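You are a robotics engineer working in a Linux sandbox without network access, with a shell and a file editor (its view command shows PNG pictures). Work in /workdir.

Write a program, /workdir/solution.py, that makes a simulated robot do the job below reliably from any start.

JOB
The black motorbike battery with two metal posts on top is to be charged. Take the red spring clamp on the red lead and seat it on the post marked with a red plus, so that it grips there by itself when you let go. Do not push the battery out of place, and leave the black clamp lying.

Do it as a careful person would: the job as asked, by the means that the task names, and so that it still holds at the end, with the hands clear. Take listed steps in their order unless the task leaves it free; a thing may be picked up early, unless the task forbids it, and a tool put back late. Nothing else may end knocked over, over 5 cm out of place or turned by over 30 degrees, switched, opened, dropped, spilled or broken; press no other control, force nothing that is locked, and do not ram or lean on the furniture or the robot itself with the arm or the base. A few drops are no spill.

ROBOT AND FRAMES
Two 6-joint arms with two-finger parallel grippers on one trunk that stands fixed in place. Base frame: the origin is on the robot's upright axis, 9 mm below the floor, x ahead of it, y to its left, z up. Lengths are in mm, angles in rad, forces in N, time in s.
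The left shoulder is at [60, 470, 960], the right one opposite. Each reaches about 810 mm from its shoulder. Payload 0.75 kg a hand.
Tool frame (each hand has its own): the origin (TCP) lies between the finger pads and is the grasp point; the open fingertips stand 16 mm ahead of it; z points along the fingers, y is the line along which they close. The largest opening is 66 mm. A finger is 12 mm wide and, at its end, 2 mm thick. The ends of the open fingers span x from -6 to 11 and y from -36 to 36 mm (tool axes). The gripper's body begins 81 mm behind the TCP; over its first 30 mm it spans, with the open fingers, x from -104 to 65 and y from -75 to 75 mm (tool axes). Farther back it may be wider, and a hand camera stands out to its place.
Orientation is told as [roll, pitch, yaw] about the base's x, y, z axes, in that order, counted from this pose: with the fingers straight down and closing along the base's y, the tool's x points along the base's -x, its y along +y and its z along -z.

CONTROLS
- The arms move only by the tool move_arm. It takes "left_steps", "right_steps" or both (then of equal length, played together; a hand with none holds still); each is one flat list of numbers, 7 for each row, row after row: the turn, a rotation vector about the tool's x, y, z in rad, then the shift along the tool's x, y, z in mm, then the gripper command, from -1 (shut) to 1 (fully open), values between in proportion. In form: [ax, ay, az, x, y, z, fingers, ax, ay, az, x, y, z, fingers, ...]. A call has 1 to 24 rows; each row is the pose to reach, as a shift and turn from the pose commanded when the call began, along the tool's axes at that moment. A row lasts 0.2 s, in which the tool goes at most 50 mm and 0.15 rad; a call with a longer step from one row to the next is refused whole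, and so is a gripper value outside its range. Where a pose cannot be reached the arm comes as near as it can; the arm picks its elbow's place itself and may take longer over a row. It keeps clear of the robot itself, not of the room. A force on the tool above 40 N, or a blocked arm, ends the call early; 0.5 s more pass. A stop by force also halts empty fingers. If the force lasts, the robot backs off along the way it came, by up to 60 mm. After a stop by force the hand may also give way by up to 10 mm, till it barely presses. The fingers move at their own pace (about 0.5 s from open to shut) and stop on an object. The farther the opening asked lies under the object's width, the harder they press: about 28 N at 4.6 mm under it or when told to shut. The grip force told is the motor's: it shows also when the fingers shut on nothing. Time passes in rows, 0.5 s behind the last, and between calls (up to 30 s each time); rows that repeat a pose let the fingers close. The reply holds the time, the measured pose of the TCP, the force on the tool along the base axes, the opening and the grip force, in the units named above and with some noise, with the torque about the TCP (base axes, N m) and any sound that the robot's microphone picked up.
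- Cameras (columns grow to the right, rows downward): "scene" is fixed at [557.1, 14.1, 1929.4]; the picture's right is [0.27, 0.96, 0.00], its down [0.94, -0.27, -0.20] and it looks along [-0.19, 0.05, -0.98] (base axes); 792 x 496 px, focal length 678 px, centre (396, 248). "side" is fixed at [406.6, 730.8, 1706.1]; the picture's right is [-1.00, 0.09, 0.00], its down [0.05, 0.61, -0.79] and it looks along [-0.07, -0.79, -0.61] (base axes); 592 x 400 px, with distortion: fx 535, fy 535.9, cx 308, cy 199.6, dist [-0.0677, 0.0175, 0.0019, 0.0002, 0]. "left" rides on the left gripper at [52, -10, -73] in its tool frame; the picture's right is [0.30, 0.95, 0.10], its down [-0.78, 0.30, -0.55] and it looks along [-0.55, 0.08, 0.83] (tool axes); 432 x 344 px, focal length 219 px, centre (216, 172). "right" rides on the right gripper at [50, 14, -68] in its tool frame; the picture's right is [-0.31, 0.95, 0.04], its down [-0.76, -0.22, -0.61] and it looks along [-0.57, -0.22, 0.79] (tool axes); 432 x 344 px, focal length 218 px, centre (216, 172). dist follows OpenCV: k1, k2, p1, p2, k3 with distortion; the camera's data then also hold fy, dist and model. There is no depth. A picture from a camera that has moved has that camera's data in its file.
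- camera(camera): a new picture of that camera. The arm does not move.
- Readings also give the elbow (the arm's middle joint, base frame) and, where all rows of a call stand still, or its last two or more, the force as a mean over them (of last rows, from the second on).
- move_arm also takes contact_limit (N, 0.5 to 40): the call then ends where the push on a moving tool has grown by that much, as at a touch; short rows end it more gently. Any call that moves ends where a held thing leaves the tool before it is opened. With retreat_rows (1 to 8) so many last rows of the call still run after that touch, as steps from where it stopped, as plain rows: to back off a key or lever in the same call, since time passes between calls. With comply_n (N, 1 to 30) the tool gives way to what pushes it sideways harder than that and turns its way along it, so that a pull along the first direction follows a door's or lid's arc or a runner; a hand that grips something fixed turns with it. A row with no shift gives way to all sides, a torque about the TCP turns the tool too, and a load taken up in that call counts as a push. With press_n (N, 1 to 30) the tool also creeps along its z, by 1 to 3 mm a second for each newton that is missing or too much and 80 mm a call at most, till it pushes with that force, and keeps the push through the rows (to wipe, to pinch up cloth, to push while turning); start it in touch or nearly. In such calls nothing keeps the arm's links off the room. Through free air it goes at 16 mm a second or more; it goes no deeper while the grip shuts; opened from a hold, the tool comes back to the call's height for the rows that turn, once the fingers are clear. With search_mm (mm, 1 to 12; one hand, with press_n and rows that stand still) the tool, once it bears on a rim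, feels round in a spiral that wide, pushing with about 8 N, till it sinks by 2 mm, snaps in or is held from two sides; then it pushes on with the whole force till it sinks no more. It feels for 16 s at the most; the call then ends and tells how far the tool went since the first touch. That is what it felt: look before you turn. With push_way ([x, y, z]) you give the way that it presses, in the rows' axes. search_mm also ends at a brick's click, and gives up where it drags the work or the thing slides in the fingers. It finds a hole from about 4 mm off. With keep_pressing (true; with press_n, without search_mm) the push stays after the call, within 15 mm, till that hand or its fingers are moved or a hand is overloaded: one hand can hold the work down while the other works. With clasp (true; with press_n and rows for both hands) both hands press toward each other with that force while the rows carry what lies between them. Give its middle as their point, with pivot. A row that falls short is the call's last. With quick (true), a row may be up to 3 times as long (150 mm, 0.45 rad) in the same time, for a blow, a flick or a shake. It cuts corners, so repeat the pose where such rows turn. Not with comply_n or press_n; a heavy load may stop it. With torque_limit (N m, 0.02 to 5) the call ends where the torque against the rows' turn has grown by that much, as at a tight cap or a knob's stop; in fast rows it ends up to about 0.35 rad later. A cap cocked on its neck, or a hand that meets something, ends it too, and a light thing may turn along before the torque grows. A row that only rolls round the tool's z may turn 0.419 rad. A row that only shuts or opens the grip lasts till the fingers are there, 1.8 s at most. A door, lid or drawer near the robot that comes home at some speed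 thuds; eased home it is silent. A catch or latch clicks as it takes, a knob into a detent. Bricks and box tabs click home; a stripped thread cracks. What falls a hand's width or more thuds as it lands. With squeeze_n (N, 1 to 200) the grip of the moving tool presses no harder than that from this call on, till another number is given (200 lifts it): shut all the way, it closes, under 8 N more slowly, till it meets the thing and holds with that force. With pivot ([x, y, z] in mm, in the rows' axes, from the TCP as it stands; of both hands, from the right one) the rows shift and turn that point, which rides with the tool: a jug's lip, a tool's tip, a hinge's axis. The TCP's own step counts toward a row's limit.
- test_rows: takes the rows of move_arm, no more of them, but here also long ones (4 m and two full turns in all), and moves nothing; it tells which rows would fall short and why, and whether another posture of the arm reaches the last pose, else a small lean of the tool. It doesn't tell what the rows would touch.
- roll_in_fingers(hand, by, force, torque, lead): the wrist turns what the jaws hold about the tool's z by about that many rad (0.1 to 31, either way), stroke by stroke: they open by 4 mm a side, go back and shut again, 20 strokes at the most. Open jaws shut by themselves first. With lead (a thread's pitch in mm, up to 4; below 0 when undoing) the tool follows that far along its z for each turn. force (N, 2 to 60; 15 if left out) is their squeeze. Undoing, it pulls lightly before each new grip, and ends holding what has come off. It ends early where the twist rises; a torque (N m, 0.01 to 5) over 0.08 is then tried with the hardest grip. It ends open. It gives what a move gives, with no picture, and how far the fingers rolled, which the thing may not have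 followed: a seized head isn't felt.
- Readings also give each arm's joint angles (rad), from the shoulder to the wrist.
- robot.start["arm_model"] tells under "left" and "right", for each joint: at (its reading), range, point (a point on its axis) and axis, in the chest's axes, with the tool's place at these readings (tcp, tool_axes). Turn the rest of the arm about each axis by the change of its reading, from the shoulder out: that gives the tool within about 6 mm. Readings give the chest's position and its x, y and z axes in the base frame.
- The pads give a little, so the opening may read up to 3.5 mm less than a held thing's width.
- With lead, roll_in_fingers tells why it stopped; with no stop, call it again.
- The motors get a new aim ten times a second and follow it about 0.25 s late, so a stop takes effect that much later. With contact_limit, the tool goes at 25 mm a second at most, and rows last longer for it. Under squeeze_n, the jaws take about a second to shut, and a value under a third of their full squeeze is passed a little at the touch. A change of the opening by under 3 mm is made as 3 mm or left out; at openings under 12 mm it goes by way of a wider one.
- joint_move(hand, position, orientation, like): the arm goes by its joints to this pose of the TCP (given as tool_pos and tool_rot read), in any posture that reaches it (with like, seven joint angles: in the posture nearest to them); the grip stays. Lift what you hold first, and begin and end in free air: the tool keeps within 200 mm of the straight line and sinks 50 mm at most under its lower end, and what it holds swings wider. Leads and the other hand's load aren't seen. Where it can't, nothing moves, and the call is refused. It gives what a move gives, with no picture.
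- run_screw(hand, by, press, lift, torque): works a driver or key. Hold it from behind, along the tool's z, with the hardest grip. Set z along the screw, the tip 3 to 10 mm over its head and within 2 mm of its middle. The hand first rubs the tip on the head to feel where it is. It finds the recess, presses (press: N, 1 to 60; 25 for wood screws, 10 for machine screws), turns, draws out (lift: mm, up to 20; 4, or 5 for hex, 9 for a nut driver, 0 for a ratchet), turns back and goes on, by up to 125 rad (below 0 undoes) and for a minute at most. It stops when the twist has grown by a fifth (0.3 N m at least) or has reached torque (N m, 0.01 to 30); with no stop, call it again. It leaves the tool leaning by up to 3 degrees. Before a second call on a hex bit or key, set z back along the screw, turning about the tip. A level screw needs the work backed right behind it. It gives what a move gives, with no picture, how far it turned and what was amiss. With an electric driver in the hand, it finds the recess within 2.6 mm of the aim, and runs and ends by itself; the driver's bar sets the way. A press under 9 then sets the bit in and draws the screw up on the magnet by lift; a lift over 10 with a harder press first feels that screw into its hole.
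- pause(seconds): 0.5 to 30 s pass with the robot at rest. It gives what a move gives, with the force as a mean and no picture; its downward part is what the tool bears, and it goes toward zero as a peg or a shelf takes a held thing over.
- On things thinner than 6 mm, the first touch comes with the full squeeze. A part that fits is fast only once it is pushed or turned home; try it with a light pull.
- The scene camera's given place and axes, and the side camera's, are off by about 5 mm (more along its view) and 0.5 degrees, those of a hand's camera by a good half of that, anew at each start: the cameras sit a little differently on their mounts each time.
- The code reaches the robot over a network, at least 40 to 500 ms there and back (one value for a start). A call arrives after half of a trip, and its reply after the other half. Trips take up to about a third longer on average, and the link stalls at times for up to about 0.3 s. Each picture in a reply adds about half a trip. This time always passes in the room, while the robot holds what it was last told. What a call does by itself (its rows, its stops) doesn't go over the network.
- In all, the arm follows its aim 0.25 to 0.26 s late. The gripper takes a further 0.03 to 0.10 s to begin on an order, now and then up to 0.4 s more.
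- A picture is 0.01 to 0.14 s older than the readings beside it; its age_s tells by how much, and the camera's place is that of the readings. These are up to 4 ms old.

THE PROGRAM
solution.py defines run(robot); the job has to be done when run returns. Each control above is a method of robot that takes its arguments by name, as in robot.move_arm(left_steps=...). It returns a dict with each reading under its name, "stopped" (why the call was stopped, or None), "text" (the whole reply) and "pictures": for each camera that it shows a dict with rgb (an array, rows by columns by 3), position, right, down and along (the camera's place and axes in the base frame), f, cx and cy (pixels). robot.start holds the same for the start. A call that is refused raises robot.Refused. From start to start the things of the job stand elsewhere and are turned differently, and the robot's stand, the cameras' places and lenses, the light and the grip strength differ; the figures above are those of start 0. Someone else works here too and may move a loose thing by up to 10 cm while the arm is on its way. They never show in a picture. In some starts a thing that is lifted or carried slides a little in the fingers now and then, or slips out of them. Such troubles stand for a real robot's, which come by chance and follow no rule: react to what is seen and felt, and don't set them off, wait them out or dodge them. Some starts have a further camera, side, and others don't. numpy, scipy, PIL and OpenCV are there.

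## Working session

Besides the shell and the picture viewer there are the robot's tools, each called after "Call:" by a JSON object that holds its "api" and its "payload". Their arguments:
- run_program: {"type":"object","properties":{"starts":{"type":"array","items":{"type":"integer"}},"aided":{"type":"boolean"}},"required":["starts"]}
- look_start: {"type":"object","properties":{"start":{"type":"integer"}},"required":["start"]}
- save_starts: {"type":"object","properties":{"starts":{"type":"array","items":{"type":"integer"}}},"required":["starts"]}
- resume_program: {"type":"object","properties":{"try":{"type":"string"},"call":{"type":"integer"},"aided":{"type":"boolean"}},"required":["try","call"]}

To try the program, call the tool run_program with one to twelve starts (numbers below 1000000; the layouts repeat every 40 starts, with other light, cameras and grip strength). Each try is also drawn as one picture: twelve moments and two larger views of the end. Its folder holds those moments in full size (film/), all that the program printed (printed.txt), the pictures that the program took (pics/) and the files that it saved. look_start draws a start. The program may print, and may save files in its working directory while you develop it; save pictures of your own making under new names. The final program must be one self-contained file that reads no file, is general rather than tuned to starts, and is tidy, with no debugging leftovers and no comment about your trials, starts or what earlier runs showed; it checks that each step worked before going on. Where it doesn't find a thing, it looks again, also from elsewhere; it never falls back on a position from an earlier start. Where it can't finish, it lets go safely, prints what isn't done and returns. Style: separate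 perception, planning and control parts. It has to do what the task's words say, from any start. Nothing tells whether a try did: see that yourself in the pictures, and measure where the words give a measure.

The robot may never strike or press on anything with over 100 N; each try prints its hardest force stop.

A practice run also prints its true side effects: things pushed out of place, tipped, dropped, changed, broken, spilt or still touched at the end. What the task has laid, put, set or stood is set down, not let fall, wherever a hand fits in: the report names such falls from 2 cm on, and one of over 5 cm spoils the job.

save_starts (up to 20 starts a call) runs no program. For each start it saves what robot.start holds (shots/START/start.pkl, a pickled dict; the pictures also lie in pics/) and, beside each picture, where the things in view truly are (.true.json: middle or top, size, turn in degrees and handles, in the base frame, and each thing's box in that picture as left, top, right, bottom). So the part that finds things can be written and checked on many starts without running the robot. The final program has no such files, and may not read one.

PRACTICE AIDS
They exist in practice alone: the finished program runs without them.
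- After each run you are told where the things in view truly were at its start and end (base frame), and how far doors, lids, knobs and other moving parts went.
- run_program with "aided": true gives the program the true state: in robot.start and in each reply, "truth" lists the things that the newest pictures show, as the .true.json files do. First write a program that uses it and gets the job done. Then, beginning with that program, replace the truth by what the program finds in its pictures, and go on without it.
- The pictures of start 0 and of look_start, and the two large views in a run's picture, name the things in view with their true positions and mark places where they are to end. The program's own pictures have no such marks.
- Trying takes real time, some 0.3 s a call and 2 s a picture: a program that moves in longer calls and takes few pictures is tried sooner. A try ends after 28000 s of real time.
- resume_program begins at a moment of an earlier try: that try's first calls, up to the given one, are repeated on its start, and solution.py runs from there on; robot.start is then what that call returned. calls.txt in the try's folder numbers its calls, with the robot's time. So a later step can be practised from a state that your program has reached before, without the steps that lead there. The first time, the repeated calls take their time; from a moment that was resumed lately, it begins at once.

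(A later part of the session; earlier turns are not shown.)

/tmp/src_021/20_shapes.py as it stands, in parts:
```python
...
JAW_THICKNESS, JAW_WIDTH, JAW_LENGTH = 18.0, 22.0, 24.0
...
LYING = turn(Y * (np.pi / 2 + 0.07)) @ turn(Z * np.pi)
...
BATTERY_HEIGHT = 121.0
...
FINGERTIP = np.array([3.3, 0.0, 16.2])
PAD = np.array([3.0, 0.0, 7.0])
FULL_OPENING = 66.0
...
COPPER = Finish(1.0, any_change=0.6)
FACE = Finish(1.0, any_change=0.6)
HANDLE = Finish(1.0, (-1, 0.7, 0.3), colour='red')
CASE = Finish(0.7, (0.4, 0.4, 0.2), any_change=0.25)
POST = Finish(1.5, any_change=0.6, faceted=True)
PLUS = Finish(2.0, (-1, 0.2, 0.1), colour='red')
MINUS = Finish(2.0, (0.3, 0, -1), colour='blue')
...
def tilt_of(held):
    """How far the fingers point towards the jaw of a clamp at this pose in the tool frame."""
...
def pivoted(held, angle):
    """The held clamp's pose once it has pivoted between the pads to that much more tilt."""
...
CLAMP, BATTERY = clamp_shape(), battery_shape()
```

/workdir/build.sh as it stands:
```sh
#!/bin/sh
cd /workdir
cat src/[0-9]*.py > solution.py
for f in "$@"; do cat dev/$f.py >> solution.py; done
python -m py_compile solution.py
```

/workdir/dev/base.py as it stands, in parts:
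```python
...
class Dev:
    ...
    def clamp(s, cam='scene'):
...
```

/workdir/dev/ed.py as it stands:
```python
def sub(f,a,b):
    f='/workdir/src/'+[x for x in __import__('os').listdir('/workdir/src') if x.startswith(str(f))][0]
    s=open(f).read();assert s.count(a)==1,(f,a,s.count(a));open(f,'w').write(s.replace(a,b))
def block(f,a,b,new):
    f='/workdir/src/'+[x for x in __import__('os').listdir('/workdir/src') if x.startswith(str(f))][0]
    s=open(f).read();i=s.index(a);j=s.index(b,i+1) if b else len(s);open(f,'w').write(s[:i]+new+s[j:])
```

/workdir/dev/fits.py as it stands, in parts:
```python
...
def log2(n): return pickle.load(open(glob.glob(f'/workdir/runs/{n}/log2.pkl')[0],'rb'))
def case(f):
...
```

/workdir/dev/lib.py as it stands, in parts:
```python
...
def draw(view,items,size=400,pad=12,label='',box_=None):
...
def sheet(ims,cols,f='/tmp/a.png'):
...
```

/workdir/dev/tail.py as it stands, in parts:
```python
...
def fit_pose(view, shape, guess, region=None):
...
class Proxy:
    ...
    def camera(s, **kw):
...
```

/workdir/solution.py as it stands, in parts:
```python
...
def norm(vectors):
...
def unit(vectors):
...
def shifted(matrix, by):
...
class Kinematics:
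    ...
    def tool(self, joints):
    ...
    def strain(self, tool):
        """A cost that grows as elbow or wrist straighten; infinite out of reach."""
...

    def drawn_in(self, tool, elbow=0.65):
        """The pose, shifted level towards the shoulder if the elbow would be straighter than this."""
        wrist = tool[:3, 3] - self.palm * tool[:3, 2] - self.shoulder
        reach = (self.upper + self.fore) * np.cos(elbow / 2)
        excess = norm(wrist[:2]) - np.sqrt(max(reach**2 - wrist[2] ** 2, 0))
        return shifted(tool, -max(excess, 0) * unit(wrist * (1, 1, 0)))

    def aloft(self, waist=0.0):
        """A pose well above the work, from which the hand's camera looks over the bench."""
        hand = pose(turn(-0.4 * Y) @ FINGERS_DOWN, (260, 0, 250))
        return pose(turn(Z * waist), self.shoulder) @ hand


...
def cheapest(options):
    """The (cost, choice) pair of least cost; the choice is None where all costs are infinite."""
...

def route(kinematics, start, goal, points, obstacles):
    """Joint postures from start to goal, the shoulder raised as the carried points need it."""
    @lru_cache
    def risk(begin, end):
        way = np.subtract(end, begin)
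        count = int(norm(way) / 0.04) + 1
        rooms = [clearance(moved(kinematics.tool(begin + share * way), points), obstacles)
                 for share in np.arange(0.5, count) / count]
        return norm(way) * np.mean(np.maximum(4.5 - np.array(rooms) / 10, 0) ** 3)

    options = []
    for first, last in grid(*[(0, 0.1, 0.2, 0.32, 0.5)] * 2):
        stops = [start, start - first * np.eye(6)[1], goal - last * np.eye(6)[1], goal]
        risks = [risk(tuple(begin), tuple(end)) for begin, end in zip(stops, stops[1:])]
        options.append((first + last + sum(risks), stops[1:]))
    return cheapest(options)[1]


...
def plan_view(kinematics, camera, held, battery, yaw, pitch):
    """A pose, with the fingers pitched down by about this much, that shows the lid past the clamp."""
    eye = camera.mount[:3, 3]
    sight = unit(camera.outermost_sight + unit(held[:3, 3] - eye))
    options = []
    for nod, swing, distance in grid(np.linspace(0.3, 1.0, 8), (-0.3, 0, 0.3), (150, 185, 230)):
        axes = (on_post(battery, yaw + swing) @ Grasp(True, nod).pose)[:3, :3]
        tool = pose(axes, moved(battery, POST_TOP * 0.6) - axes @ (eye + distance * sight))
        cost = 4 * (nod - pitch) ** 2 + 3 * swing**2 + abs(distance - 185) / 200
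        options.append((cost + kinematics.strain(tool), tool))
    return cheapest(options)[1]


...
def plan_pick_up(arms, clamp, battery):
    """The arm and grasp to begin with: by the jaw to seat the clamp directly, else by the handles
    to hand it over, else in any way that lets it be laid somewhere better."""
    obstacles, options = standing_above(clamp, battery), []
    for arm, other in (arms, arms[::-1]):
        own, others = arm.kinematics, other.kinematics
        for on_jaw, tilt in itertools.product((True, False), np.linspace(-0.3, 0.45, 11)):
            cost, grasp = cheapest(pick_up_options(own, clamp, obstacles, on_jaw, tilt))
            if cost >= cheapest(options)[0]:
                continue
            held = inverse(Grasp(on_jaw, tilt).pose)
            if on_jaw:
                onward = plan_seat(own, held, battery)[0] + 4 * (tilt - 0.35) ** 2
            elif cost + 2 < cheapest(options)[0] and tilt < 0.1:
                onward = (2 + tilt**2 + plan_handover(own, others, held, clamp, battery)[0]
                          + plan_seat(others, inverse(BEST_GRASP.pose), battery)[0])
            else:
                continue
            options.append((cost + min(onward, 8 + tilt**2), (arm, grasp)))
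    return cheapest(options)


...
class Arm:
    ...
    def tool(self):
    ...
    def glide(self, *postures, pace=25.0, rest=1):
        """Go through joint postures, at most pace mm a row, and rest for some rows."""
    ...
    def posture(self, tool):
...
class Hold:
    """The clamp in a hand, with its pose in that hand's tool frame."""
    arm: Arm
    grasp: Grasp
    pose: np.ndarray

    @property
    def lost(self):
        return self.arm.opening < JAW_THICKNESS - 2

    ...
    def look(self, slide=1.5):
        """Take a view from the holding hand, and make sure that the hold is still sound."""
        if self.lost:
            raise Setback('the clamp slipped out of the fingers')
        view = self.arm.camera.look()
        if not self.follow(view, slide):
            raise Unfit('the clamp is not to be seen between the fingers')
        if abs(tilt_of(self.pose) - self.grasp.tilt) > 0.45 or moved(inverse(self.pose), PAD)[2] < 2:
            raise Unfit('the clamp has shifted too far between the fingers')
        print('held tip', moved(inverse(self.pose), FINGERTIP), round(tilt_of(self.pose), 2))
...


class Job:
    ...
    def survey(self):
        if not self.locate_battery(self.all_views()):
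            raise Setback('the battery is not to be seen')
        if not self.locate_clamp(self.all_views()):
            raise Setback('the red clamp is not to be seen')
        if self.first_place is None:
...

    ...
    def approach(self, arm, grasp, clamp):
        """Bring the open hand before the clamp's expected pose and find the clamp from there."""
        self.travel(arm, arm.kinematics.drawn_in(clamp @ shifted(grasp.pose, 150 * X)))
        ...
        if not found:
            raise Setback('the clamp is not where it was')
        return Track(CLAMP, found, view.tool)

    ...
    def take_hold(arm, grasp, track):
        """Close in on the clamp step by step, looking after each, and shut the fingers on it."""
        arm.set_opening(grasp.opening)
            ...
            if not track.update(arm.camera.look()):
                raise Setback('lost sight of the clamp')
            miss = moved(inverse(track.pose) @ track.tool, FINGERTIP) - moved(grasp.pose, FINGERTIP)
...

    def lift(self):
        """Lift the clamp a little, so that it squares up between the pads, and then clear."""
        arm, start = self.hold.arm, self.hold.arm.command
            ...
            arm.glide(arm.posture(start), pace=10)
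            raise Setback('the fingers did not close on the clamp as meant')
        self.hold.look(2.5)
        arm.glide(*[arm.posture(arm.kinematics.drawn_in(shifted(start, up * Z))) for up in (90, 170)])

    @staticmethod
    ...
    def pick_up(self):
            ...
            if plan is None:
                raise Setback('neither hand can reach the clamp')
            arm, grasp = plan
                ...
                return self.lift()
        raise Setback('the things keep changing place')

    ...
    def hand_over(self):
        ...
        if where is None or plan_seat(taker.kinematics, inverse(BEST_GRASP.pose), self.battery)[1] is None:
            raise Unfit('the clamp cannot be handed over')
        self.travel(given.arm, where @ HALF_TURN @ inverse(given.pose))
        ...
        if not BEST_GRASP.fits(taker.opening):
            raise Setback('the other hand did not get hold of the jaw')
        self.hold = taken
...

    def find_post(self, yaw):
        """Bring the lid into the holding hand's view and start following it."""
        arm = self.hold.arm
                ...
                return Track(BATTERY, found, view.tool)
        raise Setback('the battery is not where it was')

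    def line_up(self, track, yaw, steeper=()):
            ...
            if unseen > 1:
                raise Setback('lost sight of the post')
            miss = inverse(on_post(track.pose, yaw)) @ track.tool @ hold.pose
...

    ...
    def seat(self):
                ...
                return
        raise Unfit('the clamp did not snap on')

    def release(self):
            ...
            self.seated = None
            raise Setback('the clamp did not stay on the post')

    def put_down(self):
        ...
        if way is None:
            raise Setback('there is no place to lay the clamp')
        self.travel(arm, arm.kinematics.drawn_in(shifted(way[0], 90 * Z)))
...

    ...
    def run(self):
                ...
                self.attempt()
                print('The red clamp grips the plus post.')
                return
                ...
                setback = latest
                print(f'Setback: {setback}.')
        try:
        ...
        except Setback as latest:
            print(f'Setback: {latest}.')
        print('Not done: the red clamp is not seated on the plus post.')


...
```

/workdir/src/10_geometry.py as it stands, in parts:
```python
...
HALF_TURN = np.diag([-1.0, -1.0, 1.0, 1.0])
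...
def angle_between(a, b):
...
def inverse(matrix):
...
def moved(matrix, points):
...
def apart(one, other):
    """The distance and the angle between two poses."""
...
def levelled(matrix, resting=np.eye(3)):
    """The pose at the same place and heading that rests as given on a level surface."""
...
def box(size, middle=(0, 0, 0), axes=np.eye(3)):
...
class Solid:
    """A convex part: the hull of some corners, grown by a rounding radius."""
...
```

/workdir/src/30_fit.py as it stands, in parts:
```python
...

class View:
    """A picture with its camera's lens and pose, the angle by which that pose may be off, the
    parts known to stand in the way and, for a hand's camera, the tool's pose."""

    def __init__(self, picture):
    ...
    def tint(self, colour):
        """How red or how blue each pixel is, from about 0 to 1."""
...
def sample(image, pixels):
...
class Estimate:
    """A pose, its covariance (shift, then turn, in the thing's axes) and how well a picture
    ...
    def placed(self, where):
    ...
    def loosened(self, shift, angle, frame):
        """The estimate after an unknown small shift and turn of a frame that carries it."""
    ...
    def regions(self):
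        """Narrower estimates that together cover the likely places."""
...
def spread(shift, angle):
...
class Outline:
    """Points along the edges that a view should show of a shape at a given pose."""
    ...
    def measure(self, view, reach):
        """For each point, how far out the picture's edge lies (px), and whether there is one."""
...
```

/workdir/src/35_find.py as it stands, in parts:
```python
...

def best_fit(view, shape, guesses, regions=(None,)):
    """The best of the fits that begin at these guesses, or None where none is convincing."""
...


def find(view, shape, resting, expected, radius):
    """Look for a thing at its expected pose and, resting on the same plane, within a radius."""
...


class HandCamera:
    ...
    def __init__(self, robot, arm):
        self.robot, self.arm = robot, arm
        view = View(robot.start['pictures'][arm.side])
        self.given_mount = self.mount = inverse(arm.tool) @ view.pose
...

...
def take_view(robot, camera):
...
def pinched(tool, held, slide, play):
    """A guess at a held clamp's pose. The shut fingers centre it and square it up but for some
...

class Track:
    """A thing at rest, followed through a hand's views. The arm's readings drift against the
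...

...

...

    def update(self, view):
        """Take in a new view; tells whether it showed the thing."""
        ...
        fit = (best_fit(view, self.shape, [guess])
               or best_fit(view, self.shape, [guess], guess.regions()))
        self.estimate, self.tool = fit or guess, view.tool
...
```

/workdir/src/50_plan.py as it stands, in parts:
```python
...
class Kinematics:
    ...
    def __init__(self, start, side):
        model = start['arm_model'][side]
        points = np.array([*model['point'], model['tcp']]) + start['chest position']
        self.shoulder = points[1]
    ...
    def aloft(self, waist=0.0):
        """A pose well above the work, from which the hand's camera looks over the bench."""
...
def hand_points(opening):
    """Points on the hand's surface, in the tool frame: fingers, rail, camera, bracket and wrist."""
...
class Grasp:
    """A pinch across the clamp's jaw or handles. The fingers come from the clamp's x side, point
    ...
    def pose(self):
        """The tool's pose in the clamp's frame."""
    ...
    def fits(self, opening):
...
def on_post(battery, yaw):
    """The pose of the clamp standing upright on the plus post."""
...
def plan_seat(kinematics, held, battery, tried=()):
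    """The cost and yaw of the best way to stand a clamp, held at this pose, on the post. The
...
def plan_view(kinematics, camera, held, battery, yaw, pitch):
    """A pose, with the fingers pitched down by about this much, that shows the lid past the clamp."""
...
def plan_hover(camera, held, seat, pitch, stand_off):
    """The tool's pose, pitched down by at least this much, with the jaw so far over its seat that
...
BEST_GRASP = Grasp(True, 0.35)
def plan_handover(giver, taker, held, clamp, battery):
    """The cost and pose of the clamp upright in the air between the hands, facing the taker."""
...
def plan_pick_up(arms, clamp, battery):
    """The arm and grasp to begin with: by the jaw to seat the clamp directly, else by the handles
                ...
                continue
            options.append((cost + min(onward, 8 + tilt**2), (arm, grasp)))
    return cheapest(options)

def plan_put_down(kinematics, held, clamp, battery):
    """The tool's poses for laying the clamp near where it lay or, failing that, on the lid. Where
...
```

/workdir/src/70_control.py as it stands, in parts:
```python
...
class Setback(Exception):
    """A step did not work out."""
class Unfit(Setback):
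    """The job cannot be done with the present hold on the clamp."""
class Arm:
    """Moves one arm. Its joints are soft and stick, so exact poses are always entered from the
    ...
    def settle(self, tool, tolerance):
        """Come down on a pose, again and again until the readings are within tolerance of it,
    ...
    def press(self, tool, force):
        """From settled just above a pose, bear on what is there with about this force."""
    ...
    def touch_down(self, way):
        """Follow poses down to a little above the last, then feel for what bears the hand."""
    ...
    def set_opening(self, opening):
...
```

```bash
cd /workdir && export OMP_NUM_THREADS=1 OPENBLAS_NUM_THREADS=1 && python - <<'E'
exec(open('dev/ed.py').read())
block(50,'    def drawn_in','    def aloft','''    def drawn_in(self, tool, elbow=0.65):
        """The pose, shifted level towards the shoulder if the elbow would be straighter than
        given, and with every joint within its limits."""
        wrist = tool[:3, 3] - self.palm * tool[:3, 2] - self.shoulder
        reach = (self.upper + self.fore) * np.cos(elbow / 2)
        excess = norm(wrist[:2]) - np.sqrt(max(reach**2 - wrist[2] ** 2, 0))
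        joints = self.joints(shifted(tool, -max(excess, 0) * unit(wrist * (1, 1, 0))))
        return self.tool(np.clip(joints, self.LOWEST, self.HIGHEST))

''')
sub(50,'''        options.append((cost + kinematics.strain(tool), tool))
    return cheapest(options)[1]''','''        options.append((cost + min(20, kinematics.strain(tool)), tool))
    return kinematics.drawn_in(cheapest(options)[1], 0.4)''')
sub(90,'''        arm.glide(*[arm.posture(arm.kinematics.drawn_in(shifted(start, up * Z))) for up in (90, 170)])
''','''        reach = norm(start[:3, 3] - arm.kinematics.shoulder)
        arm.glide(raised(arm.posture(arm.command), 145 / reach))
''')
sub(50,"stops = [start, start - first * np.eye(6)[1], goal - last * np.eye(6)[1], goal]","stops = [start, raised(start, first), raised(goal, last), goal]")
sub(50,"def route(",'''def raised(joints, angle):
    """The posture with the whole arm swung up about the shoulder."""
    return joints - angle * np.eye(6)[1]


def route(''')
sub(90,"arm.posture(arm.command), 145","arm.kinematics.joints(arm.command), 145")
E
(cd dev; python t_cover.py 200 | grep "FAIL\|NONE"); ./build.sh tail; sed -i 's/np.linspace(-0.3, 0.45, 11)/[-0.075]/' solution.py
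```

```text
(no output)
```

Call:
{"api": "run_program", "payload": {"starts": [82,84,83,1,94], "aided": true}}

```text
start 82: the program ran to its end; ended at 189 s after 104 calls; force stops 0; side effects: none; picture: runs/024_start82/film.png
truly, at the start (base frame, mm): charging clamp middle [419.0, 142.0, 894.0], turned -90.0 degrees; motorbike battery middle [487.0, 6.0, 954.0], turned -174.0 degrees; charging clamp middle [420.0, 262.0, 894.0], turned -90.0 degrees; battery pack middle [442.0, -259.0, 912.0], turned -86.0 degrees; black charging lead middle [577.0, 340.0, 890.0]; red charging lead middle [623.0, 91.0, 890.0]; battery pack middle [571.0, -272.0, 912.0], turned -89.0 degrees; charger mode dial middle [694.0, 102.0, 971.0], turned to 0.0 degrees (shut 0.0, open 90.0); battery charger switch middle [695.0, 175.0, 943.0], turned to 0.0 degrees (shut 0.0, open 90.0)
truly, at the end (base frame, mm): charging clamp middle [433.0, 0.0, 1066.0], turned -84.0 degrees; motorbike battery middle [487.0, 6.0, 954.0], turned -174.0 degrees; clean spark plug middle [466.0, -519.0, 895.0], turned 45.0 degrees; battery pack middle [442.0, -259.0, 912.0], turned -86.0 degrees; charging clamp middle [420.0, 262.0, 894.0], turned -90.0 degrees; sooty spark plug middle [545.0, -560.0, 895.0], turned 20.0 degrees; black charging lead middle [577.0, 340.0, 890.0]; battery pack middle [571.0, -272.0, 912.0], turned -89.0 degrees
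truly, parts that move: charger mode dial turns from 0 (shut) to 90 (open) degrees: 0 at the start, 0 to 0 on the way, 0 at the end; battery charger switch turns from 0 (shut) to 90 (open) degrees: 0 at the start, 0 to 0 on the way, 0 at the end; electrics bench first drawer slides from 0 (shut) to 440 (open) mm: 0 at the start, 0 to 0 on the way, 0 at the end; electrics bench second drawer slides from 0 (shut) to 440 (open) mm: 0 at the start, 0 to 0 on the way, 0 at the end; tool pack charger switch turns from 0 (shut) to 90 (open) degrees: 0 at the start, 0 to 0 on the way, 0 at the end; electrics bench third drawer slides from 0 (shut) to 440 (open) mm: 0 at the start, 0 to 0 on the way, 0 at the end

start 84: the program ran to its end; ended at 132 s after 65 calls; force stops 0; side effects: none; picture: runs/024_start84/film.png
truly, at the start (base frame, mm): charging clamp middle [456.0, 112.0, 894.0], turned -86.0 degrees; motorbike battery middle [454.0, -42.0, 954.0], turned -164.0 degrees; charging clamp middle [447.0, 232.0, 894.0], turned -86.0 degrees; battery pack middle [520.0, -283.0, 912.0], turned -82.0 degrees
truly, at the end (base frame, mm): charging clamp middle [402.0, -57.0, 1066.0], turned -89.0 degrees; motorbike battery middle [454.0, -42.0, 954.0], turned -164.0 degrees; battery pack middle [520.0, -283.0, 912.0], turned -82.0 degrees; charging clamp middle [447.0, 232.0, 894.0], turned -86.0 degrees; clean spark plug middle [611.0, -487.0, 895.0], turned 40.0 degrees; black charging lead middle [596.0, 331.0, 890.0]
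truly, parts that move: charger mode dial turns from 0 (shut) to 90 (open) degrees: 0 at the start, 0 to 0 on the way, 0 at the end; battery charger switch turns from 0 (shut) to 90 (open) degrees: 0 at the start, 0 to 0 on the way, 0 at the end; electrics bench first drawer slides from 0 (shut) to 440 (open) mm: 0 at the start, 0 to 0 on the way, 0 at the end; electrics bench second drawer slides from 0 (shut) to 440 (open) mm: 0 at the start, 0 to 0 on the way, 0 at the end; tool pack charger switch turns from 0 (shut) to 90 (open) degrees: 0 at the start, 0 to 0 on the way, 0 at the end; electrics bench third drawer slides from 0 (shut) to 440 (open) mm: 51.7 at the start, 51.7 to 51.7 on the way, 51.7 at the end

start 83: the program ran to its end; ended at 168 s after 68 calls; force stops 0; side effects: none; picture: runs/024_start83/film.png
truly, at the start (base frame, mm): charging clamp middle [335.0, 133.0, 878.0], turned -87.0 degrees; motorbike battery middle [475.0, -102.0, 938.0], turned 159.0 degrees; battery pack middle [380.0, -256.0, 896.0], turned -97.0 degrees; charging clamp middle [329.0, 253.0, 878.0], turned -87.0 degrees; red charging lead middle [506.0, 97.0, 874.0]; battery pack middle [497.0, -256.0, 896.0], turned -97.0 degrees; charger mode dial middle [613.0, 110.0, 956.0], turned to 0.0 degrees (shut 0.0, open 90.0); battery charger switch middle [609.0, 183.0, 928.0], turned to 0.0 degrees (shut 0.0, open 90.0); black charging lead middle [463.0, 331.0, 874.0]; tool pack charger switch middle [627.0, -167.0, 928.0], turned to 0.0 degrees (shut 0.0, open 90.0)
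truly, at the end (base frame, mm): charging clamp middle [425.0, -84.0, 1050.0], turned -112.0 degrees; motorbike battery middle [475.0, -103.0, 938.0], turned 159.0 degrees; clean spark plug middle [440.0, -438.0, 880.0], turned 55.0 degrees; sooty spark plug middle [439.0, -567.0, 880.0], turned 4.0 degrees; hand brush middle [332.0, 774.0, 909.0], turned -92.0 degrees; black charging lead middle [463.0, 331.0, 874.0]; battery pack middle [380.0, -256.0, 896.0], turned -97.0 degrees; charging clamp middle [329.0, 253.0, 878.0], turned -87.0 degrees; battery pack middle [497.0, -256.0, 896.0], turned -97.0 degrees; spark plug tester switch middle [646.0, -536.0, 928.0], turned to 0.0 degrees (shut 0.0, open 90.0)
truly, parts that move: charger mode dial turns from 0 (shut) to 90 (open) degrees: 0 at the start, 0 to 0 on the way, 0 at the end; battery charger switch turns from 0 (shut) to 90 (open) degrees: 0 at the start, 0 to 0 on the way, 0 at the end; tool pack charger switch turns from 0 (shut) to 90 (open) degrees: 0 at the start, 0 to 0 on the way, 0 at the end; electrics bench first drawer slides from 0 (shut) to 440 (open) mm: 0 at the start, 0 to 0 on the way, 0 at the end; electrics bench second drawer slides from 0 (shut) to 440 (open) mm: 0 at the start, 0 to 0 on the way, 0 at the end; electrics bench third drawer slides from 0 (shut) to 440 (open) mm: 47.8 at the start, 47.8 to 47.8 on the way, 47.8 at the end; spark plug tester switch turns from 0 (shut) to 90 (open) degrees: 0 at the start, 0 to 0 on the way, 0 at the end

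start 1: the program ran to its end; ended at 82 s after 45 calls; force stops 0; side effects: none; picture: runs/024_start1/film.png
truly, at the start (base frame, mm): charging clamp middle [524.0, -345.0, 879.0], turned -128.0 degrees; motorbike battery middle [476.0, -595.0, 939.0], turned -77.0 degrees; battery pack middle [302.0, -663.0, 897.0], turned -113.0 degrees; red charging lead middle [622.0, -476.0, 875.0]; battery pack middle [389.0, -759.0, 897.0], turned -144.0 degrees; charging clamp middle [598.0, -251.0, 879.0], turned -128.0 degrees; charger mode dial middle [717.0, -545.0, 956.0], turned to 0.0 degrees (shut 0.0, open 90.0); tool pack charger switch middle [547.0, -763.0, 928.0], turned to 0.0 degrees (shut 0.0, open 90.0)
truly, at the end (base frame, mm): charging clamp middle [488.0, -647.0, 1051.0], turned -22.0 degrees; motorbike battery middle [476.0, -595.0, 939.0], turned -77.0 degrees; red charging lead middle [562.0, -563.0, 966.0]; battery pack middle [302.0, -663.0, 897.0], turned -113.0 degrees; battery pack middle [389.0, -759.0, 897.0], turned -144.0 degrees
truly, parts that move: charger mode dial turns from 0 (shut) to 90 (open) degrees: 0 at the start, 0 to 0 on the way, 0 at the end; tool pack charger switch turns from 0 (shut) to 90 (open) degrees: 0 at the start, 0 to 0 on the way, 0 at the end; battery charger switch turns from 0 (shut) to 90 (open) degrees: 0 at the start, 0 to 0 on the way, 0 at the end; electrics bench first drawer slides from 0 (shut) to 440 (open) mm: 0 at the start, 0 to 0 on the way, 0 at the end; electrics bench second drawer slides from 0 (shut) to 440 (open) mm: 0 at the start, 0 to 0 on the way, 0 at the end; electrics bench third drawer slides from 0 (shut) to 440 (open) mm: 0 at the start, 0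 to 0 on the way, 0 at the end; injectors drawer slides from 0 (shut) to 133 (open) mm: 0 at the start, 0 to 0 on the way, 0 at the end; clips drawer slides from 0 (shut) to 133 (open) mm: 0 at the start, 0 to 0 on the way, 0 at the end

start 94: the program ran to its end; ended at 101 s after 47 calls; force stops 0; side effects: none; picture: runs/024_start94/film.png
truly, at the start (base frame, mm): charging clamp middle [361.0, 168.0, 890.0], turned -84.0 degrees; motorbike battery middle [407.0, -71.0, 950.0], turned 163.0 degrees; battery pack middle [431.0, -229.0, 908.0], turned -87.0 degrees; charging clamp middle [349.0, 287.0, 890.0], turned -84.0 degrees; battery pack middle [559.0, -206.0, 908.0], turned -94.0 degrees; red charging lead middle [564.0, 127.0, 886.0]; black charging lead middle [455.0, 351.0, 886.0]; charger mode dial middle [640.0, 159.0, 967.0], turned to 0.0 degrees (shut 0.0, open 90.0); clean spark plug middle [476.0, -391.0, 892.0], turned 76.0 degrees; battery charger switch middle [632.0, 231.0, 940.0], turned to 0.0 degrees (shut 0.0, open 90.0)
truly, at the end (base frame, mm): charging clamp middle [355.0, -56.0, 1062.0], turned -107.0 degrees; motorbike battery middle [407.0, -71.0, 950.0], turned 163.0 degrees; clean spark plug middle [476.0, -391.0, 892.0], turned 76.0 degrees; black charging lead middle [455.0, 351.0, 886.0]; charging clamp middle [349.0, 287.0, 890.0], turned -84.0 degrees; hand brush middle [325.0, 807.0, 921.0], turned -89.0 degrees; sooty spark plug middle [565.0, -515.0, 892.0], turned 26.0 degrees; battery pack middle [431.0, -229.0, 908.0], turned -87.0 degrees
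truly, parts that move: charger mode dial turns from 0 (shut) to 90 (open) degrees: 0 at the start, 0 to 0 on the way, 0 at the end; battery charger switch turns from 0 (shut) to 90 (open) degrees: 0 at the start, 0 to 0 on the way, 0 at the end; electrics bench first drawer slides from 0 (shut) to 440 (open) mm: 0 at the start, 0 to 0 on the way, 0 at the end; electrics bench second drawer slides from 0 (shut) to 440 (open) mm: 0 at the start, 0 to 0 on the way, 0 at the end; tool pack charger switch turns from 0 (shut) to 90 (open) degrees: 0 at the start, 0 to 0 on the way, 0 at the end; electrics bench third drawer slides from 0 (shut) to 440 (open) mm: 0 at the start, 0 to 0 on the way, 0 at the end
```

```bash
cd /workdir && export OMP_NUM_THREADS=1 OPENBLAS_NUM_THREADS=1 && python dev/sum.py '024*'; R='024*' python dev/ev2.py; python dev/qual.py '024*' | grep @
```

```text
024_start1 R c2.2 t-0.07 l0.0 | SNAP23 | stands True | The red clam
024_start82 L c1.2 t-0.07 l0.0 | <slip> | L c1.2 t-0.07 l0.0 | <the post cannot be reached with this hold.> | L c1.2 t-0.07 l0.0 | SNAP29 | stands True | The red clam
024_start83 L c1.2 t-0.07 l0.0 | x34 | SNAP20 | stands True | The red clam
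024_start84 L c1.7 t-0.07 l0.0 | <slip> | L c1.7 t-0.07 l0.0 | SNAP21 | stands True | The red clam
024_start94 L c1.2 t-0.07 l0.0 | SNAP22 | stands True | The red clam
_start1 p0.61  2.0  0.1 q8|p0.55  0.7  0.3 q8|p0.38  0.3  0.3 q8|p0.21 -0.1  0.3 q8|p0.04 -0.1 -0.2 q9|p-0.16 -0.0 -0.0 q10
start82 p0.56 -0.2 -0.5 q10|p0.38 -0.1 -0.5 q9|p0.21 -0.2 -0.2 q9|p0.04  0.6 -2.0 q9|p-0.34 -0.4 -0.1 q10|p-0.36  0.4 -0.1 q10
start83 p0.58 -0.4  0.1 q9|p0.63 -0.5  0.5 q9|p0.55 -0.5  1.1 q9|p0.38 -0.8 -0.3 q8|p0.20 -0.3  0.4 q8|p-0.18  3.3  0.3 q9|p-0.16  3.4 -0.1 q9
start84 p0.60  0.4 -0.6 q10|p0.61  0.3 -0.3 q9|p0.55  0.2 -0.0 q9|p0.38  0.9  0.7 q8|p0.20  0.2  0.6 q10|p0.03 -0.1 -0.0 q10|p-0.11 -0.7 -1.3 q9
start94 p0.63  0.1 -0.2 q10|p0.62  0.8 -0.3 q10|p0.56  0.8 -0.6 q9|p0.39  0.9 -0.3 q9|p0.22  1.6 -0.5 q8|p0.05  0.4 -0.8 q8|p-0.06 -0.8 -1.2 q8
rms final [0.74 0.73 0.6 ] mean [ 0.25 -0.14  0.03] v1 [0.55 0.39 0.56] unseen 0
('', 'fixed', 'clamp') 13 med 0.83 0.70@024/83:68
('lift', 'hand', 'clamp') 15 med 0.81 0.63@024/1:18 0.64@024/83:21 0.66@024/82:76 0.70@024/94:22
('line_up', 'hand', 'clamp') 34 med 0.83 0.67@024/83:49 0.70@024/1:31 0.71@024/82:86 0.71@024/82:88
```

```bash
cd /workdir && export OMP_NUM_THREADS=1 OPENBLAS_NUM_THREADS=1 && ./build.sh tail; cat > dev/parts.py <<'E'
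exec(open('/workdir/dev/fits.py').read().split("if __name__")[0])
N={COPPER:'cu',FACE:'face',HANDLE:'hdl',CASE:'case',POST:'post',PLUS:'+',MINUS:'-'}
def parts(v,sh,p):
    o=Outline(v,sh,p)
    if len(o.pixels)<10: return {}
    off,f=o.measure(v,1.5);ag=f&(abs(off)<1);d={}
    step = o.normals * np.clip(1.5 * o.pixels_per_mm, 1, 2)[:, None]
    for fi in N:
        own=o.finishes==fi
        if own.sum()>=6:
            d[N[fi]]=ag[own].mean()
            if fi.colour:
                i,u=sample(v.tint(fi.colour), o.pixels + [-step, 2 * step]);d[N[fi]+'in']=(i>.1)[own].mean();d[N[fi]+'col']=((i>.1)&(u<.6*i))[own].mean()
    return d
if __name__=='__main__':
 ims=[]
 for a in sys.argv[1:]:
  run,ns=a.split(':');L,F=log2(run)
  for n in map(int,ns.split(',')):
    f=max([f for f in F if f['n']==n and f['name']=='clamp'],key=lambda f:f['support']);v,sh,g,b=case(f)
    print(a,{k:round(float(x),2) for k,x in parts(v,sh,f['pose']).items()})
    ims.append(draw(v,[(sh,f['pose'],b)],330,label=f"{run} {n} q{f['support'][0]:.2f}"))
 sheet(ims,5)
E
python dev/parts.py 024_start1:18 024_start83:21 023_start58:114 023_start48:29 022_start47:138
```

```text
024_start1:18 {'cu': 0.61, 'face': 0.98, 'hdl': 0.55, 'hdlin': 1.0, 'hdlcol': 0.55}
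024_start83:21 {'cu': 0.68, 'face': 0.91, 'hdl': 0.55, 'hdlin': 1.0, 'hdlcol': 0.56}
023_start58:114 {'cu': 0.4, 'face': 0.62, 'hdl': 0.71, 'hdlin': 1.0, 'hdlcol': 0.67}
023_start48:29 {'cu': 0.57, 'face': 0.88, 'hdl': 0.63, 'hdlin': 0.96, 'hdlcol': 0.6}
022_start47:138 {'cu': 0.62, 'face': 0.8, 'hdl': 0.54, 'hdlin': 1.0, 'hdlcol': 0.4}
```

View /tmp/a.png

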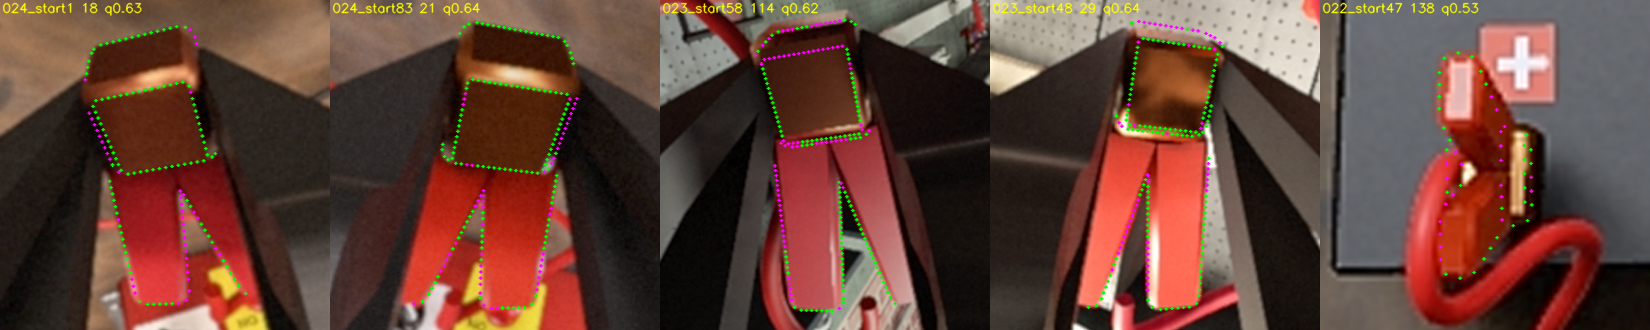

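```bash
cd /workdir && export OMP_NUM_THREADS=1 OPENBLAS_NUM_THREADS=1 && cat > src/90_job.py <<'E'
# ==================================================================================================
# The job
# ==================================================================================================


@dataclass
class Hold:
    """The clamp in a hand, with its pose in that hand's tool frame."""
    arm: Arm
    grasp: Grasp
    pose: np.ndarray

    @property
    def lost(self):
        return self.arm.opening < JAW_THICKNESS - 2

    def follow(self, view, slide):
        """Take in a view from the holding hand; tells whether it showed the clamp."""
        found = find_held(view, self.pose, slide, 0.015 if self.grasp.on_jaw else 0.1)
        if found:
            self.pose = inverse(view.tool) @ found.pose
        return found is not None

    def look(self, slide=1.5):
        """Take a view from the holding hand, and make sure that the hold is still sound."""
        if self.lost:
            raise Setback('the clamp slipped out of the fingers')
        view = self.arm.camera.look()
        if not self.follow(view, slide):
            raise Unfit('the clamp is not to be seen between the fingers')
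        pads_from_end = moved(inverse(self.pose), PAD)[2]
        if abs(tilt_of(self.pose) - self.grasp.tilt) > 0.45 or pads_from_end < 2:
            raise Unfit('the clamp has shifted too far between the fingers')
        view.blockers += placed(CLAMP, view.tool @ self.pose)
        return view


class Job:
    ATTEMPTS = 12
    AIM_OFFSETS = [0 * X, 2.5 * X, -2.5 * X, 2.5 * Y, -2.5 * Y]
    HARDEST_PUSH = 35.0

    def __init__(self, robot):
        self.robot = robot
        self.arms = [Arm(robot, side) for side in ('left', 'right')]
        self.battery = self.clamp = self.first_place = self.hold = self.seated = None
        self.yaws_tried = []

    # ---- Getting about ----

    def other(self, arm):
        return self.arms[arm is self.arms[0]]

    def free_arms(self):
        return [self.other(self.hold.arm)] if self.hold else self.arms

    def obstacles(self, arm):
        found = [Solid(moved(self.other(arm).tool, hand_points(FULL_OPENING)))]
        if self.battery is not None:
            bench = box((4000, 4000, 1000), self.battery[:3, 3] - Z * (BATTERY_HEIGHT + 500))
            found += [Solid(bench), *placed(BATTERY, self.battery)]
        if self.seated is not None:
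            found += placed(CLAMP, self.seated)
        return found

    def travel(self, arm, tool):
        points = hand_points(FULL_OPENING)
        if arm not in self.free_arms():
            points = np.vstack([points, *[moved(self.hold.pose, part.corners) for part in CLAMP]])
        start = arm.kinematics.joints(arm.command)
        arm.glide(*route(arm.kinematics, start, arm.posture(tool), points, self.obstacles(arm)))

    def park(self, arm, waist=0.0):
        if apart(arm.tool, arm.kinematics.aloft(waist))[0] > 80:
            self.travel(arm, arm.kinematics.aloft(waist))

    # ---- Looking ----

    def fixed_views(self):
        return (take_view(self.robot, camera) for camera in ('scene', 'side')
                if camera in self.robot.start['pictures'])

    def all_views(self):
        """Views from the fixed cameras and the free hands, the arms in one place after another."""
        for inward in (0, 0.8, -0.6):
            for arm in self.free_arms():
                self.park(arm, -inward if arm.side == 'left' else inward)
            yield from self.fixed_views()
            yield from (arm.camera.look() for arm in self.free_arms())

    def locate_battery(self, views):
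        ahead = pose(place=np.add(self.robot.start['chest position'], (450, 0, 40)))
        expected, radius = (ahead, 850) if self.battery is None else (self.battery, 300)
        for view in views:
            if found := find(view, BATTERY, np.eye(3), expected, radius):
                self.battery = levelled(found.pose)
                return True
        return False

    def locate_clamp(self, views):
        """Look for the red clamp on the bench around the battery, and on its lid."""
        for view in views:
            for level, radius in ((-BATTERY_HEIGHT, 600), (0, 150)):
                expected = self.battery @ pose(LYING, Z * (level + JAW_THICKNESS / 2))
                if found := find(view, CLAMP, LYING, expected, radius):
                    self.clamp = levelled(found.pose, LYING)
                    return True
        return False

    def stands_on_post(self):
        guess = Estimate(self.seated, spread(3, 0.06))
        return any(best_fit(view, CLAMP, [guess.loosened(0, 0.005, view.pose)], FAIR)
                   for view in self.fixed_views())

    def survey(self):
        if not self.locate_battery(self.all_views()):
            raise Setback('the battery is not to be seen')
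        if not self.locate_clamp(self.all_views()):
            raise Setback('the red clamp is not to be seen')
        if self.first_place is None:
            self.first_place = self.clamp

    # ---- Taking hold and letting go ----

    def approach(self, arm, grasp, clamp):
        """Bring the open hand before the clamp's expected pose and find the clamp from there."""
        self.travel(arm, arm.kinematics.drawn_in(clamp @ shifted(grasp.pose, 150 * X)))
        view = arm.camera.look()
        found = find(view, CLAMP, LYING, clamp, 180)
        if not found:
            raise Setback('the clamp is not where it was')
        return Track(CLAMP, found, view.tool)

    @staticmethod
    def take_hold(arm, grasp, track):
        """Close in on the clamp step by step, looking after each, and shut the fingers on it."""
        arm.set_opening(grasp.opening)
        for short, tolerance in ((70, 20), (25, 2.5), (0, 3), (0, 2), (0, 2)):
            target = track.pose @ shifted(grasp.pose, short * X)
            arm.settle(arm.kinematics.drawn_in(target) if short > 50 else target, tolerance)
            if not track.update(arm.camera.look()):
                raise Setback('lost sight of the clamp')
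            miss = moved(inverse(track.pose) @ track.tool, FINGERTIP) - moved(grasp.pose, FINGERTIP)
            if np.all(np.abs(miss) < (2, 4, 1.5)):
                break
        arm.set_opening(0)
        return Hold(arm, grasp, inverse(track.tool) @ track.pose)

    def lift(self):
        """Lift the clamp a little, so that it squares up between the pads, and then clear."""
        arm, start = self.hold.arm, self.hold.arm.command
        off_the_bench = arm.posture(shifted(start, 25 * Z))
        arm.glide(off_the_bench, pace=10)
        if not self.hold.grasp.fits(arm.opening):
            self.hold = None
            arm.glide(arm.posture(start), pace=10)
            raise Setback('the fingers did not close on the clamp as meant')
        self.hold.look(2.5)
        arm.glide(raised(off_the_bench, 145 / norm(start[:3, 3] - arm.kinematics.shoulder)))

    @staticmethod
    def let_go(arm, opening=FULL_OPENING):
        arm.set_opening(opening)
        back = shifted(arm.tool, -70 * arm.tool[:3, 2] + 20 * Z)
        arm.glide(arm.posture(arm.kinematics.drawn_in(back, 0.3)), pace=10)

    # ---- Steps ----

    def pick_up(self):
        """Take up the clamp, planning anew if it or the battery has moved in the meantime."""
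        self.survey()
        for _ in range(3):
            plan = plan_pick_up(self.arms, self.clamp, self.battery)
            if plan is None:
                raise Setback('neither hand can reach the clamp')
            arm, grasp = plan
            self.park(self.other(arm))
            track, battery = self.approach(arm, grasp, self.clamp), self.battery
            self.locate_battery(self.fixed_views())
            if np.any(apart(self.clamp, track.pose) > (45, 0.3)):
                self.clamp = levelled(track.pose, LYING)
            elif np.all(apart(self.battery, battery) < (15, 0.15)):
                self.hold = self.take_hold(arm, grasp, track)
                self.lift()
                return
        raise Setback('the things keep changing place')

    def hand_over(self):
        """Hold the clamp upright by its handles for the other hand to take it by the jaw."""
        given, taker = self.hold, self.other(self.hold.arm)
        given.look(4)
        _, where = plan_handover(given.arm.kinematics, taker.kinematics, given.pose,
                                 self.first_place, self.battery)
        _, yaw = plan_seat(taker.kinematics, inverse(BEST_GRASP.pose), self.battery)
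        if where is None or yaw is None:
            raise Unfit('the clamp cannot be handed over')
        self.travel(given.arm, where @ HALF_TURN @ inverse(given.pose))
        where = given.look(4).tool @ given.pose @ HALF_TURN
        taken = self.take_hold(taker, BEST_GRASP, self.approach(taker, BEST_GRASP, where))
        if not BEST_GRASP.fits(taker.opening):
            raise Setback('the other hand did not get hold of the jaw')
        self.hold = taken
        self.let_go(given.arm)

    def find_post(self, yaw):
        """Bring the lid into the holding hand's view and start following it."""
        arm = self.hold.arm
        for pitch in (0.8, 0.6, 1.0):
            self.travel(arm, plan_view(arm.kinematics, arm.camera, self.hold.pose, self.battery,
                                       yaw, pitch))
            view = self.hold.look(2.5)
            if found := find(view, BATTERY, np.eye(3), self.battery, 180):
                if np.any(apart(found.pose, self.battery) > (50, 0.3)):
                    self.battery = levelled(found.pose)
                    break
                return Track(BATTERY, found, view.tool)
        raise Setback('the battery is not where it was')

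    def line_up(self, track, yaw, from_afar):
        """Hover over the post, looking down on it steeply at first and with the clamp upright at
        last. Returns the tool's pose, as the readings have it, with the jaw on the post's top."""
        hold, arm, unseen = self.hold, self.hold.arm, 0
        flattest = min(0.3, tilt_of(hold.pose) + 0.1)
        hovers = [(0.62, 45), (0.55, 10)] if from_afar else []
        hovers += [(pitch, 2) for pitch in np.arange(0.38, flattest, -0.17)] + [(-np.inf, 0)] * 3
        for pitch, stand_off in hovers:
            hover = plan_hover(arm.camera, hold.pose, on_post(track.pose, yaw), pitch, stand_off)
            arm.settle(arm.kinematics.drawn_in(hover, 0.5 if stand_off else 0.2), 4 + stand_off / 3)
            unseen = 0 if track.update(hold.look()) else unseen + 1
            if unseen > 1:
                raise Setback('lost sight of the post')
            miss = inverse(on_post(track.pose, yaw)) @ track.tool @ hold.pose
            if not stand_off and norm(miss[:2, 3]) < 4 and angle_between(miss[:3, 2], Z) < 0.05:
                break
        return shifted(track.tool, -on_post(self.battery, yaw)[:3, :3] @ miss[:3, 3])

    def push_on(self, contact):
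        """Push down harder and harder, unless the jaw sinks past the post; tells whether the
        clamp snapped on."""
        arm, force = self.hold.arm, 0.0
        arm.heard = ''
        arm.settle(shifted(contact, 5 * Z), 1.0)
        while 'snap' not in arm.heard and max(force, norm(arm.force)) < self.HARDEST_PUSH - 1:
            force += np.clip(0.7 * (self.HARDEST_PUSH - norm(arm.force)), 1, 6)
            arm.press(contact, -force * Z)
            if (contact - arm.tool)[2, 3] > 9:
                break
        arm.press(contact, 0 * Z)
        return 'snap' in arm.heard

    def seat(self):
        hold = self.hold
        self.park(self.other(hold.arm))
        hold.look(2.5)
        _, yaw = plan_seat(hold.arm.kinematics, hold.pose, self.battery, self.yaws_tried)
        if yaw is None:
            raise Unfit('the post cannot be reached with this hold')
        self.yaws_tried.append(yaw)
        track, seat = self.find_post(yaw), on_post(self.battery, yaw)
        for count, offset in enumerate(self.AIM_OFFSETS):
            contact = self.line_up(track, yaw, from_afar=count == 0)
            if self.push_on(shifted(contact, seat[:3, :3] @ offset)):
                self.seated = seat
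                return
        raise Unfit('the clamp did not snap on')

    def release(self):
        """Let go, take the hand away, and see that the clamp stays on the post."""
        arm = self.hold.arm
        track = Track(CLAMP, Estimate(arm.tool @ self.hold.pose, spread(3, 0.08)), arm.tool)
        self.hold = None
        self.let_go(arm)
        seen = track.update(arm.camera.look())
        self.park(arm)
        if not (seen or self.stands_on_post()):
            self.seated = None
            raise Setback('the clamp did not stay on the post')

    def put_down(self):
        """Lay the clamp down. If its lead has dragged it round, draw out some slack first."""
        hold, arm = self.hold, self.hold.arm
        if tilt_of(hold.pose) < hold.grasp.tilt - 0.2:
            high = self.first_place @ shifted(Grasp(True, -0.35).pose, 300 * X)
            self.travel(arm, arm.kinematics.drawn_in(high))
        hold.follow(arm.camera.look(), 2.5)
        way = plan_put_down(arm.kinematics, hold.pose, self.first_place, self.battery)
        if way is None:
            raise Setback('there is no place to lay the clamp')
        self.travel(arm, arm.kinematics.drawn_in(shifted(way[0], 90 * Z)))
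        arm.touch_down(way)
        self.hold = None
        self.let_go(arm, hold.grasp.opening)

    def recover(self, setback):
        """Get to where an attempt can begin: a sound hold or none, and the free fingers open."""
        if self.hold and self.hold.lost:
            self.hold = None
        for arm in self.free_arms():
            if arm.fingers < 1:
                self.let_go(arm, max(arm.opening, BEST_GRASP.opening))
                arm.set_opening(FULL_OPENING)
        if self.hold and isinstance(setback, Unfit):
            self.put_down()

    def attempt(self):
        if not self.hold:
            self.pick_up()
        self.locate_battery(self.fixed_views())
        if not self.hold.grasp.on_jaw:
            self.hand_over()
        self.seat()
        self.release()

    def run(self):
        setback = None
        for _ in range(self.ATTEMPTS):
            try:
                self.recover(setback)
                self.attempt()
                print('The red clamp grips the plus post.')
                return
            except Setback as latest:
                setback = latest
                print(f'Setback: {setback}.')
        try:
            self.recover(Unfit())
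        except Setback as latest:
            print(f'Setback: {latest}.')
        print('Not done: the red clamp is not seated on the plus post.')


def run(robot):
    Job(robot).run()
E
python - <<'E'
exec(open('dev/ed.py').read())
block(35,'def best_fit','def find(','''def best_fit(view, shape, guesses, least=CONVINCING, regions=(None,)):
    """The best of the fits that begin at these guesses, or None where none is good enough."""
    fits = [fit_pose(view, shape, guess, region) for guess in guesses for region in regions]
    best = max(fits, key=lambda fit: fit.quality)
    return best if best.quality > least else None


''')
sub(35,"[guess], guess.regions()))","[guess], regions=guess.regions()))")
sub(30,"=\n\n\nclass View","=\n\nFAIR, CONVINCING = 0.5, 0.6  # qualities of a fit\n\n\nclass View")
sub(35,"class Track:",'''def find_held(view, held, slide, play):
    """Look for the clamp between the fingers: near its last pose, else far slid or pivoted."""
    likely = pinched(view.tool, held, slide, play)
    slid = pinched(view.tool, held, 4 * slide, play)
    swung = [pinched(view.tool, pivoted(held, angle), 5, play) for angle in np.arange(-2, 1, 0.25)]
    return best_fit(view, CLAMP, [likely]) or best_fit(view, CLAMP, [likely, slid, *swung], FAIR)


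class Track:''')
sub(50,'''            options.append((cost + min(onward, 8 + tilt**2), (arm, grasp)))
    return cheapest(options)''','''            options.append((cost + min(onward, 8 + tilt**2), (arm, grasp)))
    return cheapest(options)[1]''')
E
./build.sh; awk 'length>100{print FILENAME": "FNR": "$0}' src/*.py
```

```text
src/20_shapes.py: 23:     stepping out of it, how much any other change counts, and its colour if that is a telling one."""
src/20_shapes.py: 48:     face = Solid(box((0.02, JAW_WIDTH - 4, JAW_LENGTH - 4), (JAW_THICKNESS / 2 + 0.05, 0, JAW_LENGTH / 2)), FACE)
src/30_fit.py: 108:         self.motion = np.stack([(view.project(moved(nudged(where, step), points)) - self.pixels) / 1e-4
src/30_fit.py: 113:         """A part's edge points that stand out from the other parts, and their normals in the view."""
src/30_fit.py: 163:                     inside, outside = sample(view.tint(finish.colour), self.pixels + [-step, 2 * step])
src/35_find.py: 43:         sight = np.append(moved(inverse(where), view.pose[:3, 3]), 0 * X) * (0.01 + 1.3 * view.slant)
src/50_plan.py: 23:         for axis, angle, link in zip(self.AXES, joints, (0, self.upper, self.fore, 0, 0, self.palm)):
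src/50_plan.py: 191:     """A pose, with the fingers pitched down by about this much, that shows the lid past the clamp."""
src/50_plan.py: 226:             cost += (80 - x + z) / 200 + swing**2 + crowding(shifted(giving, -20 * Z), FULL_OPENING, obstacles)
src/50_plan.py: 259:     spots = [(np.hypot(y, z) / 150 + abs(swing), clamp @ pose(turn(X * swing), half + (0, y, z)) @ pose(place=-half))
src/50_plan.py: 263:     spots = [(cost + min(2, crowding(spot @ BEST_GRASP.pose, 50.0, standing_above(spot, battery))), spot)
```

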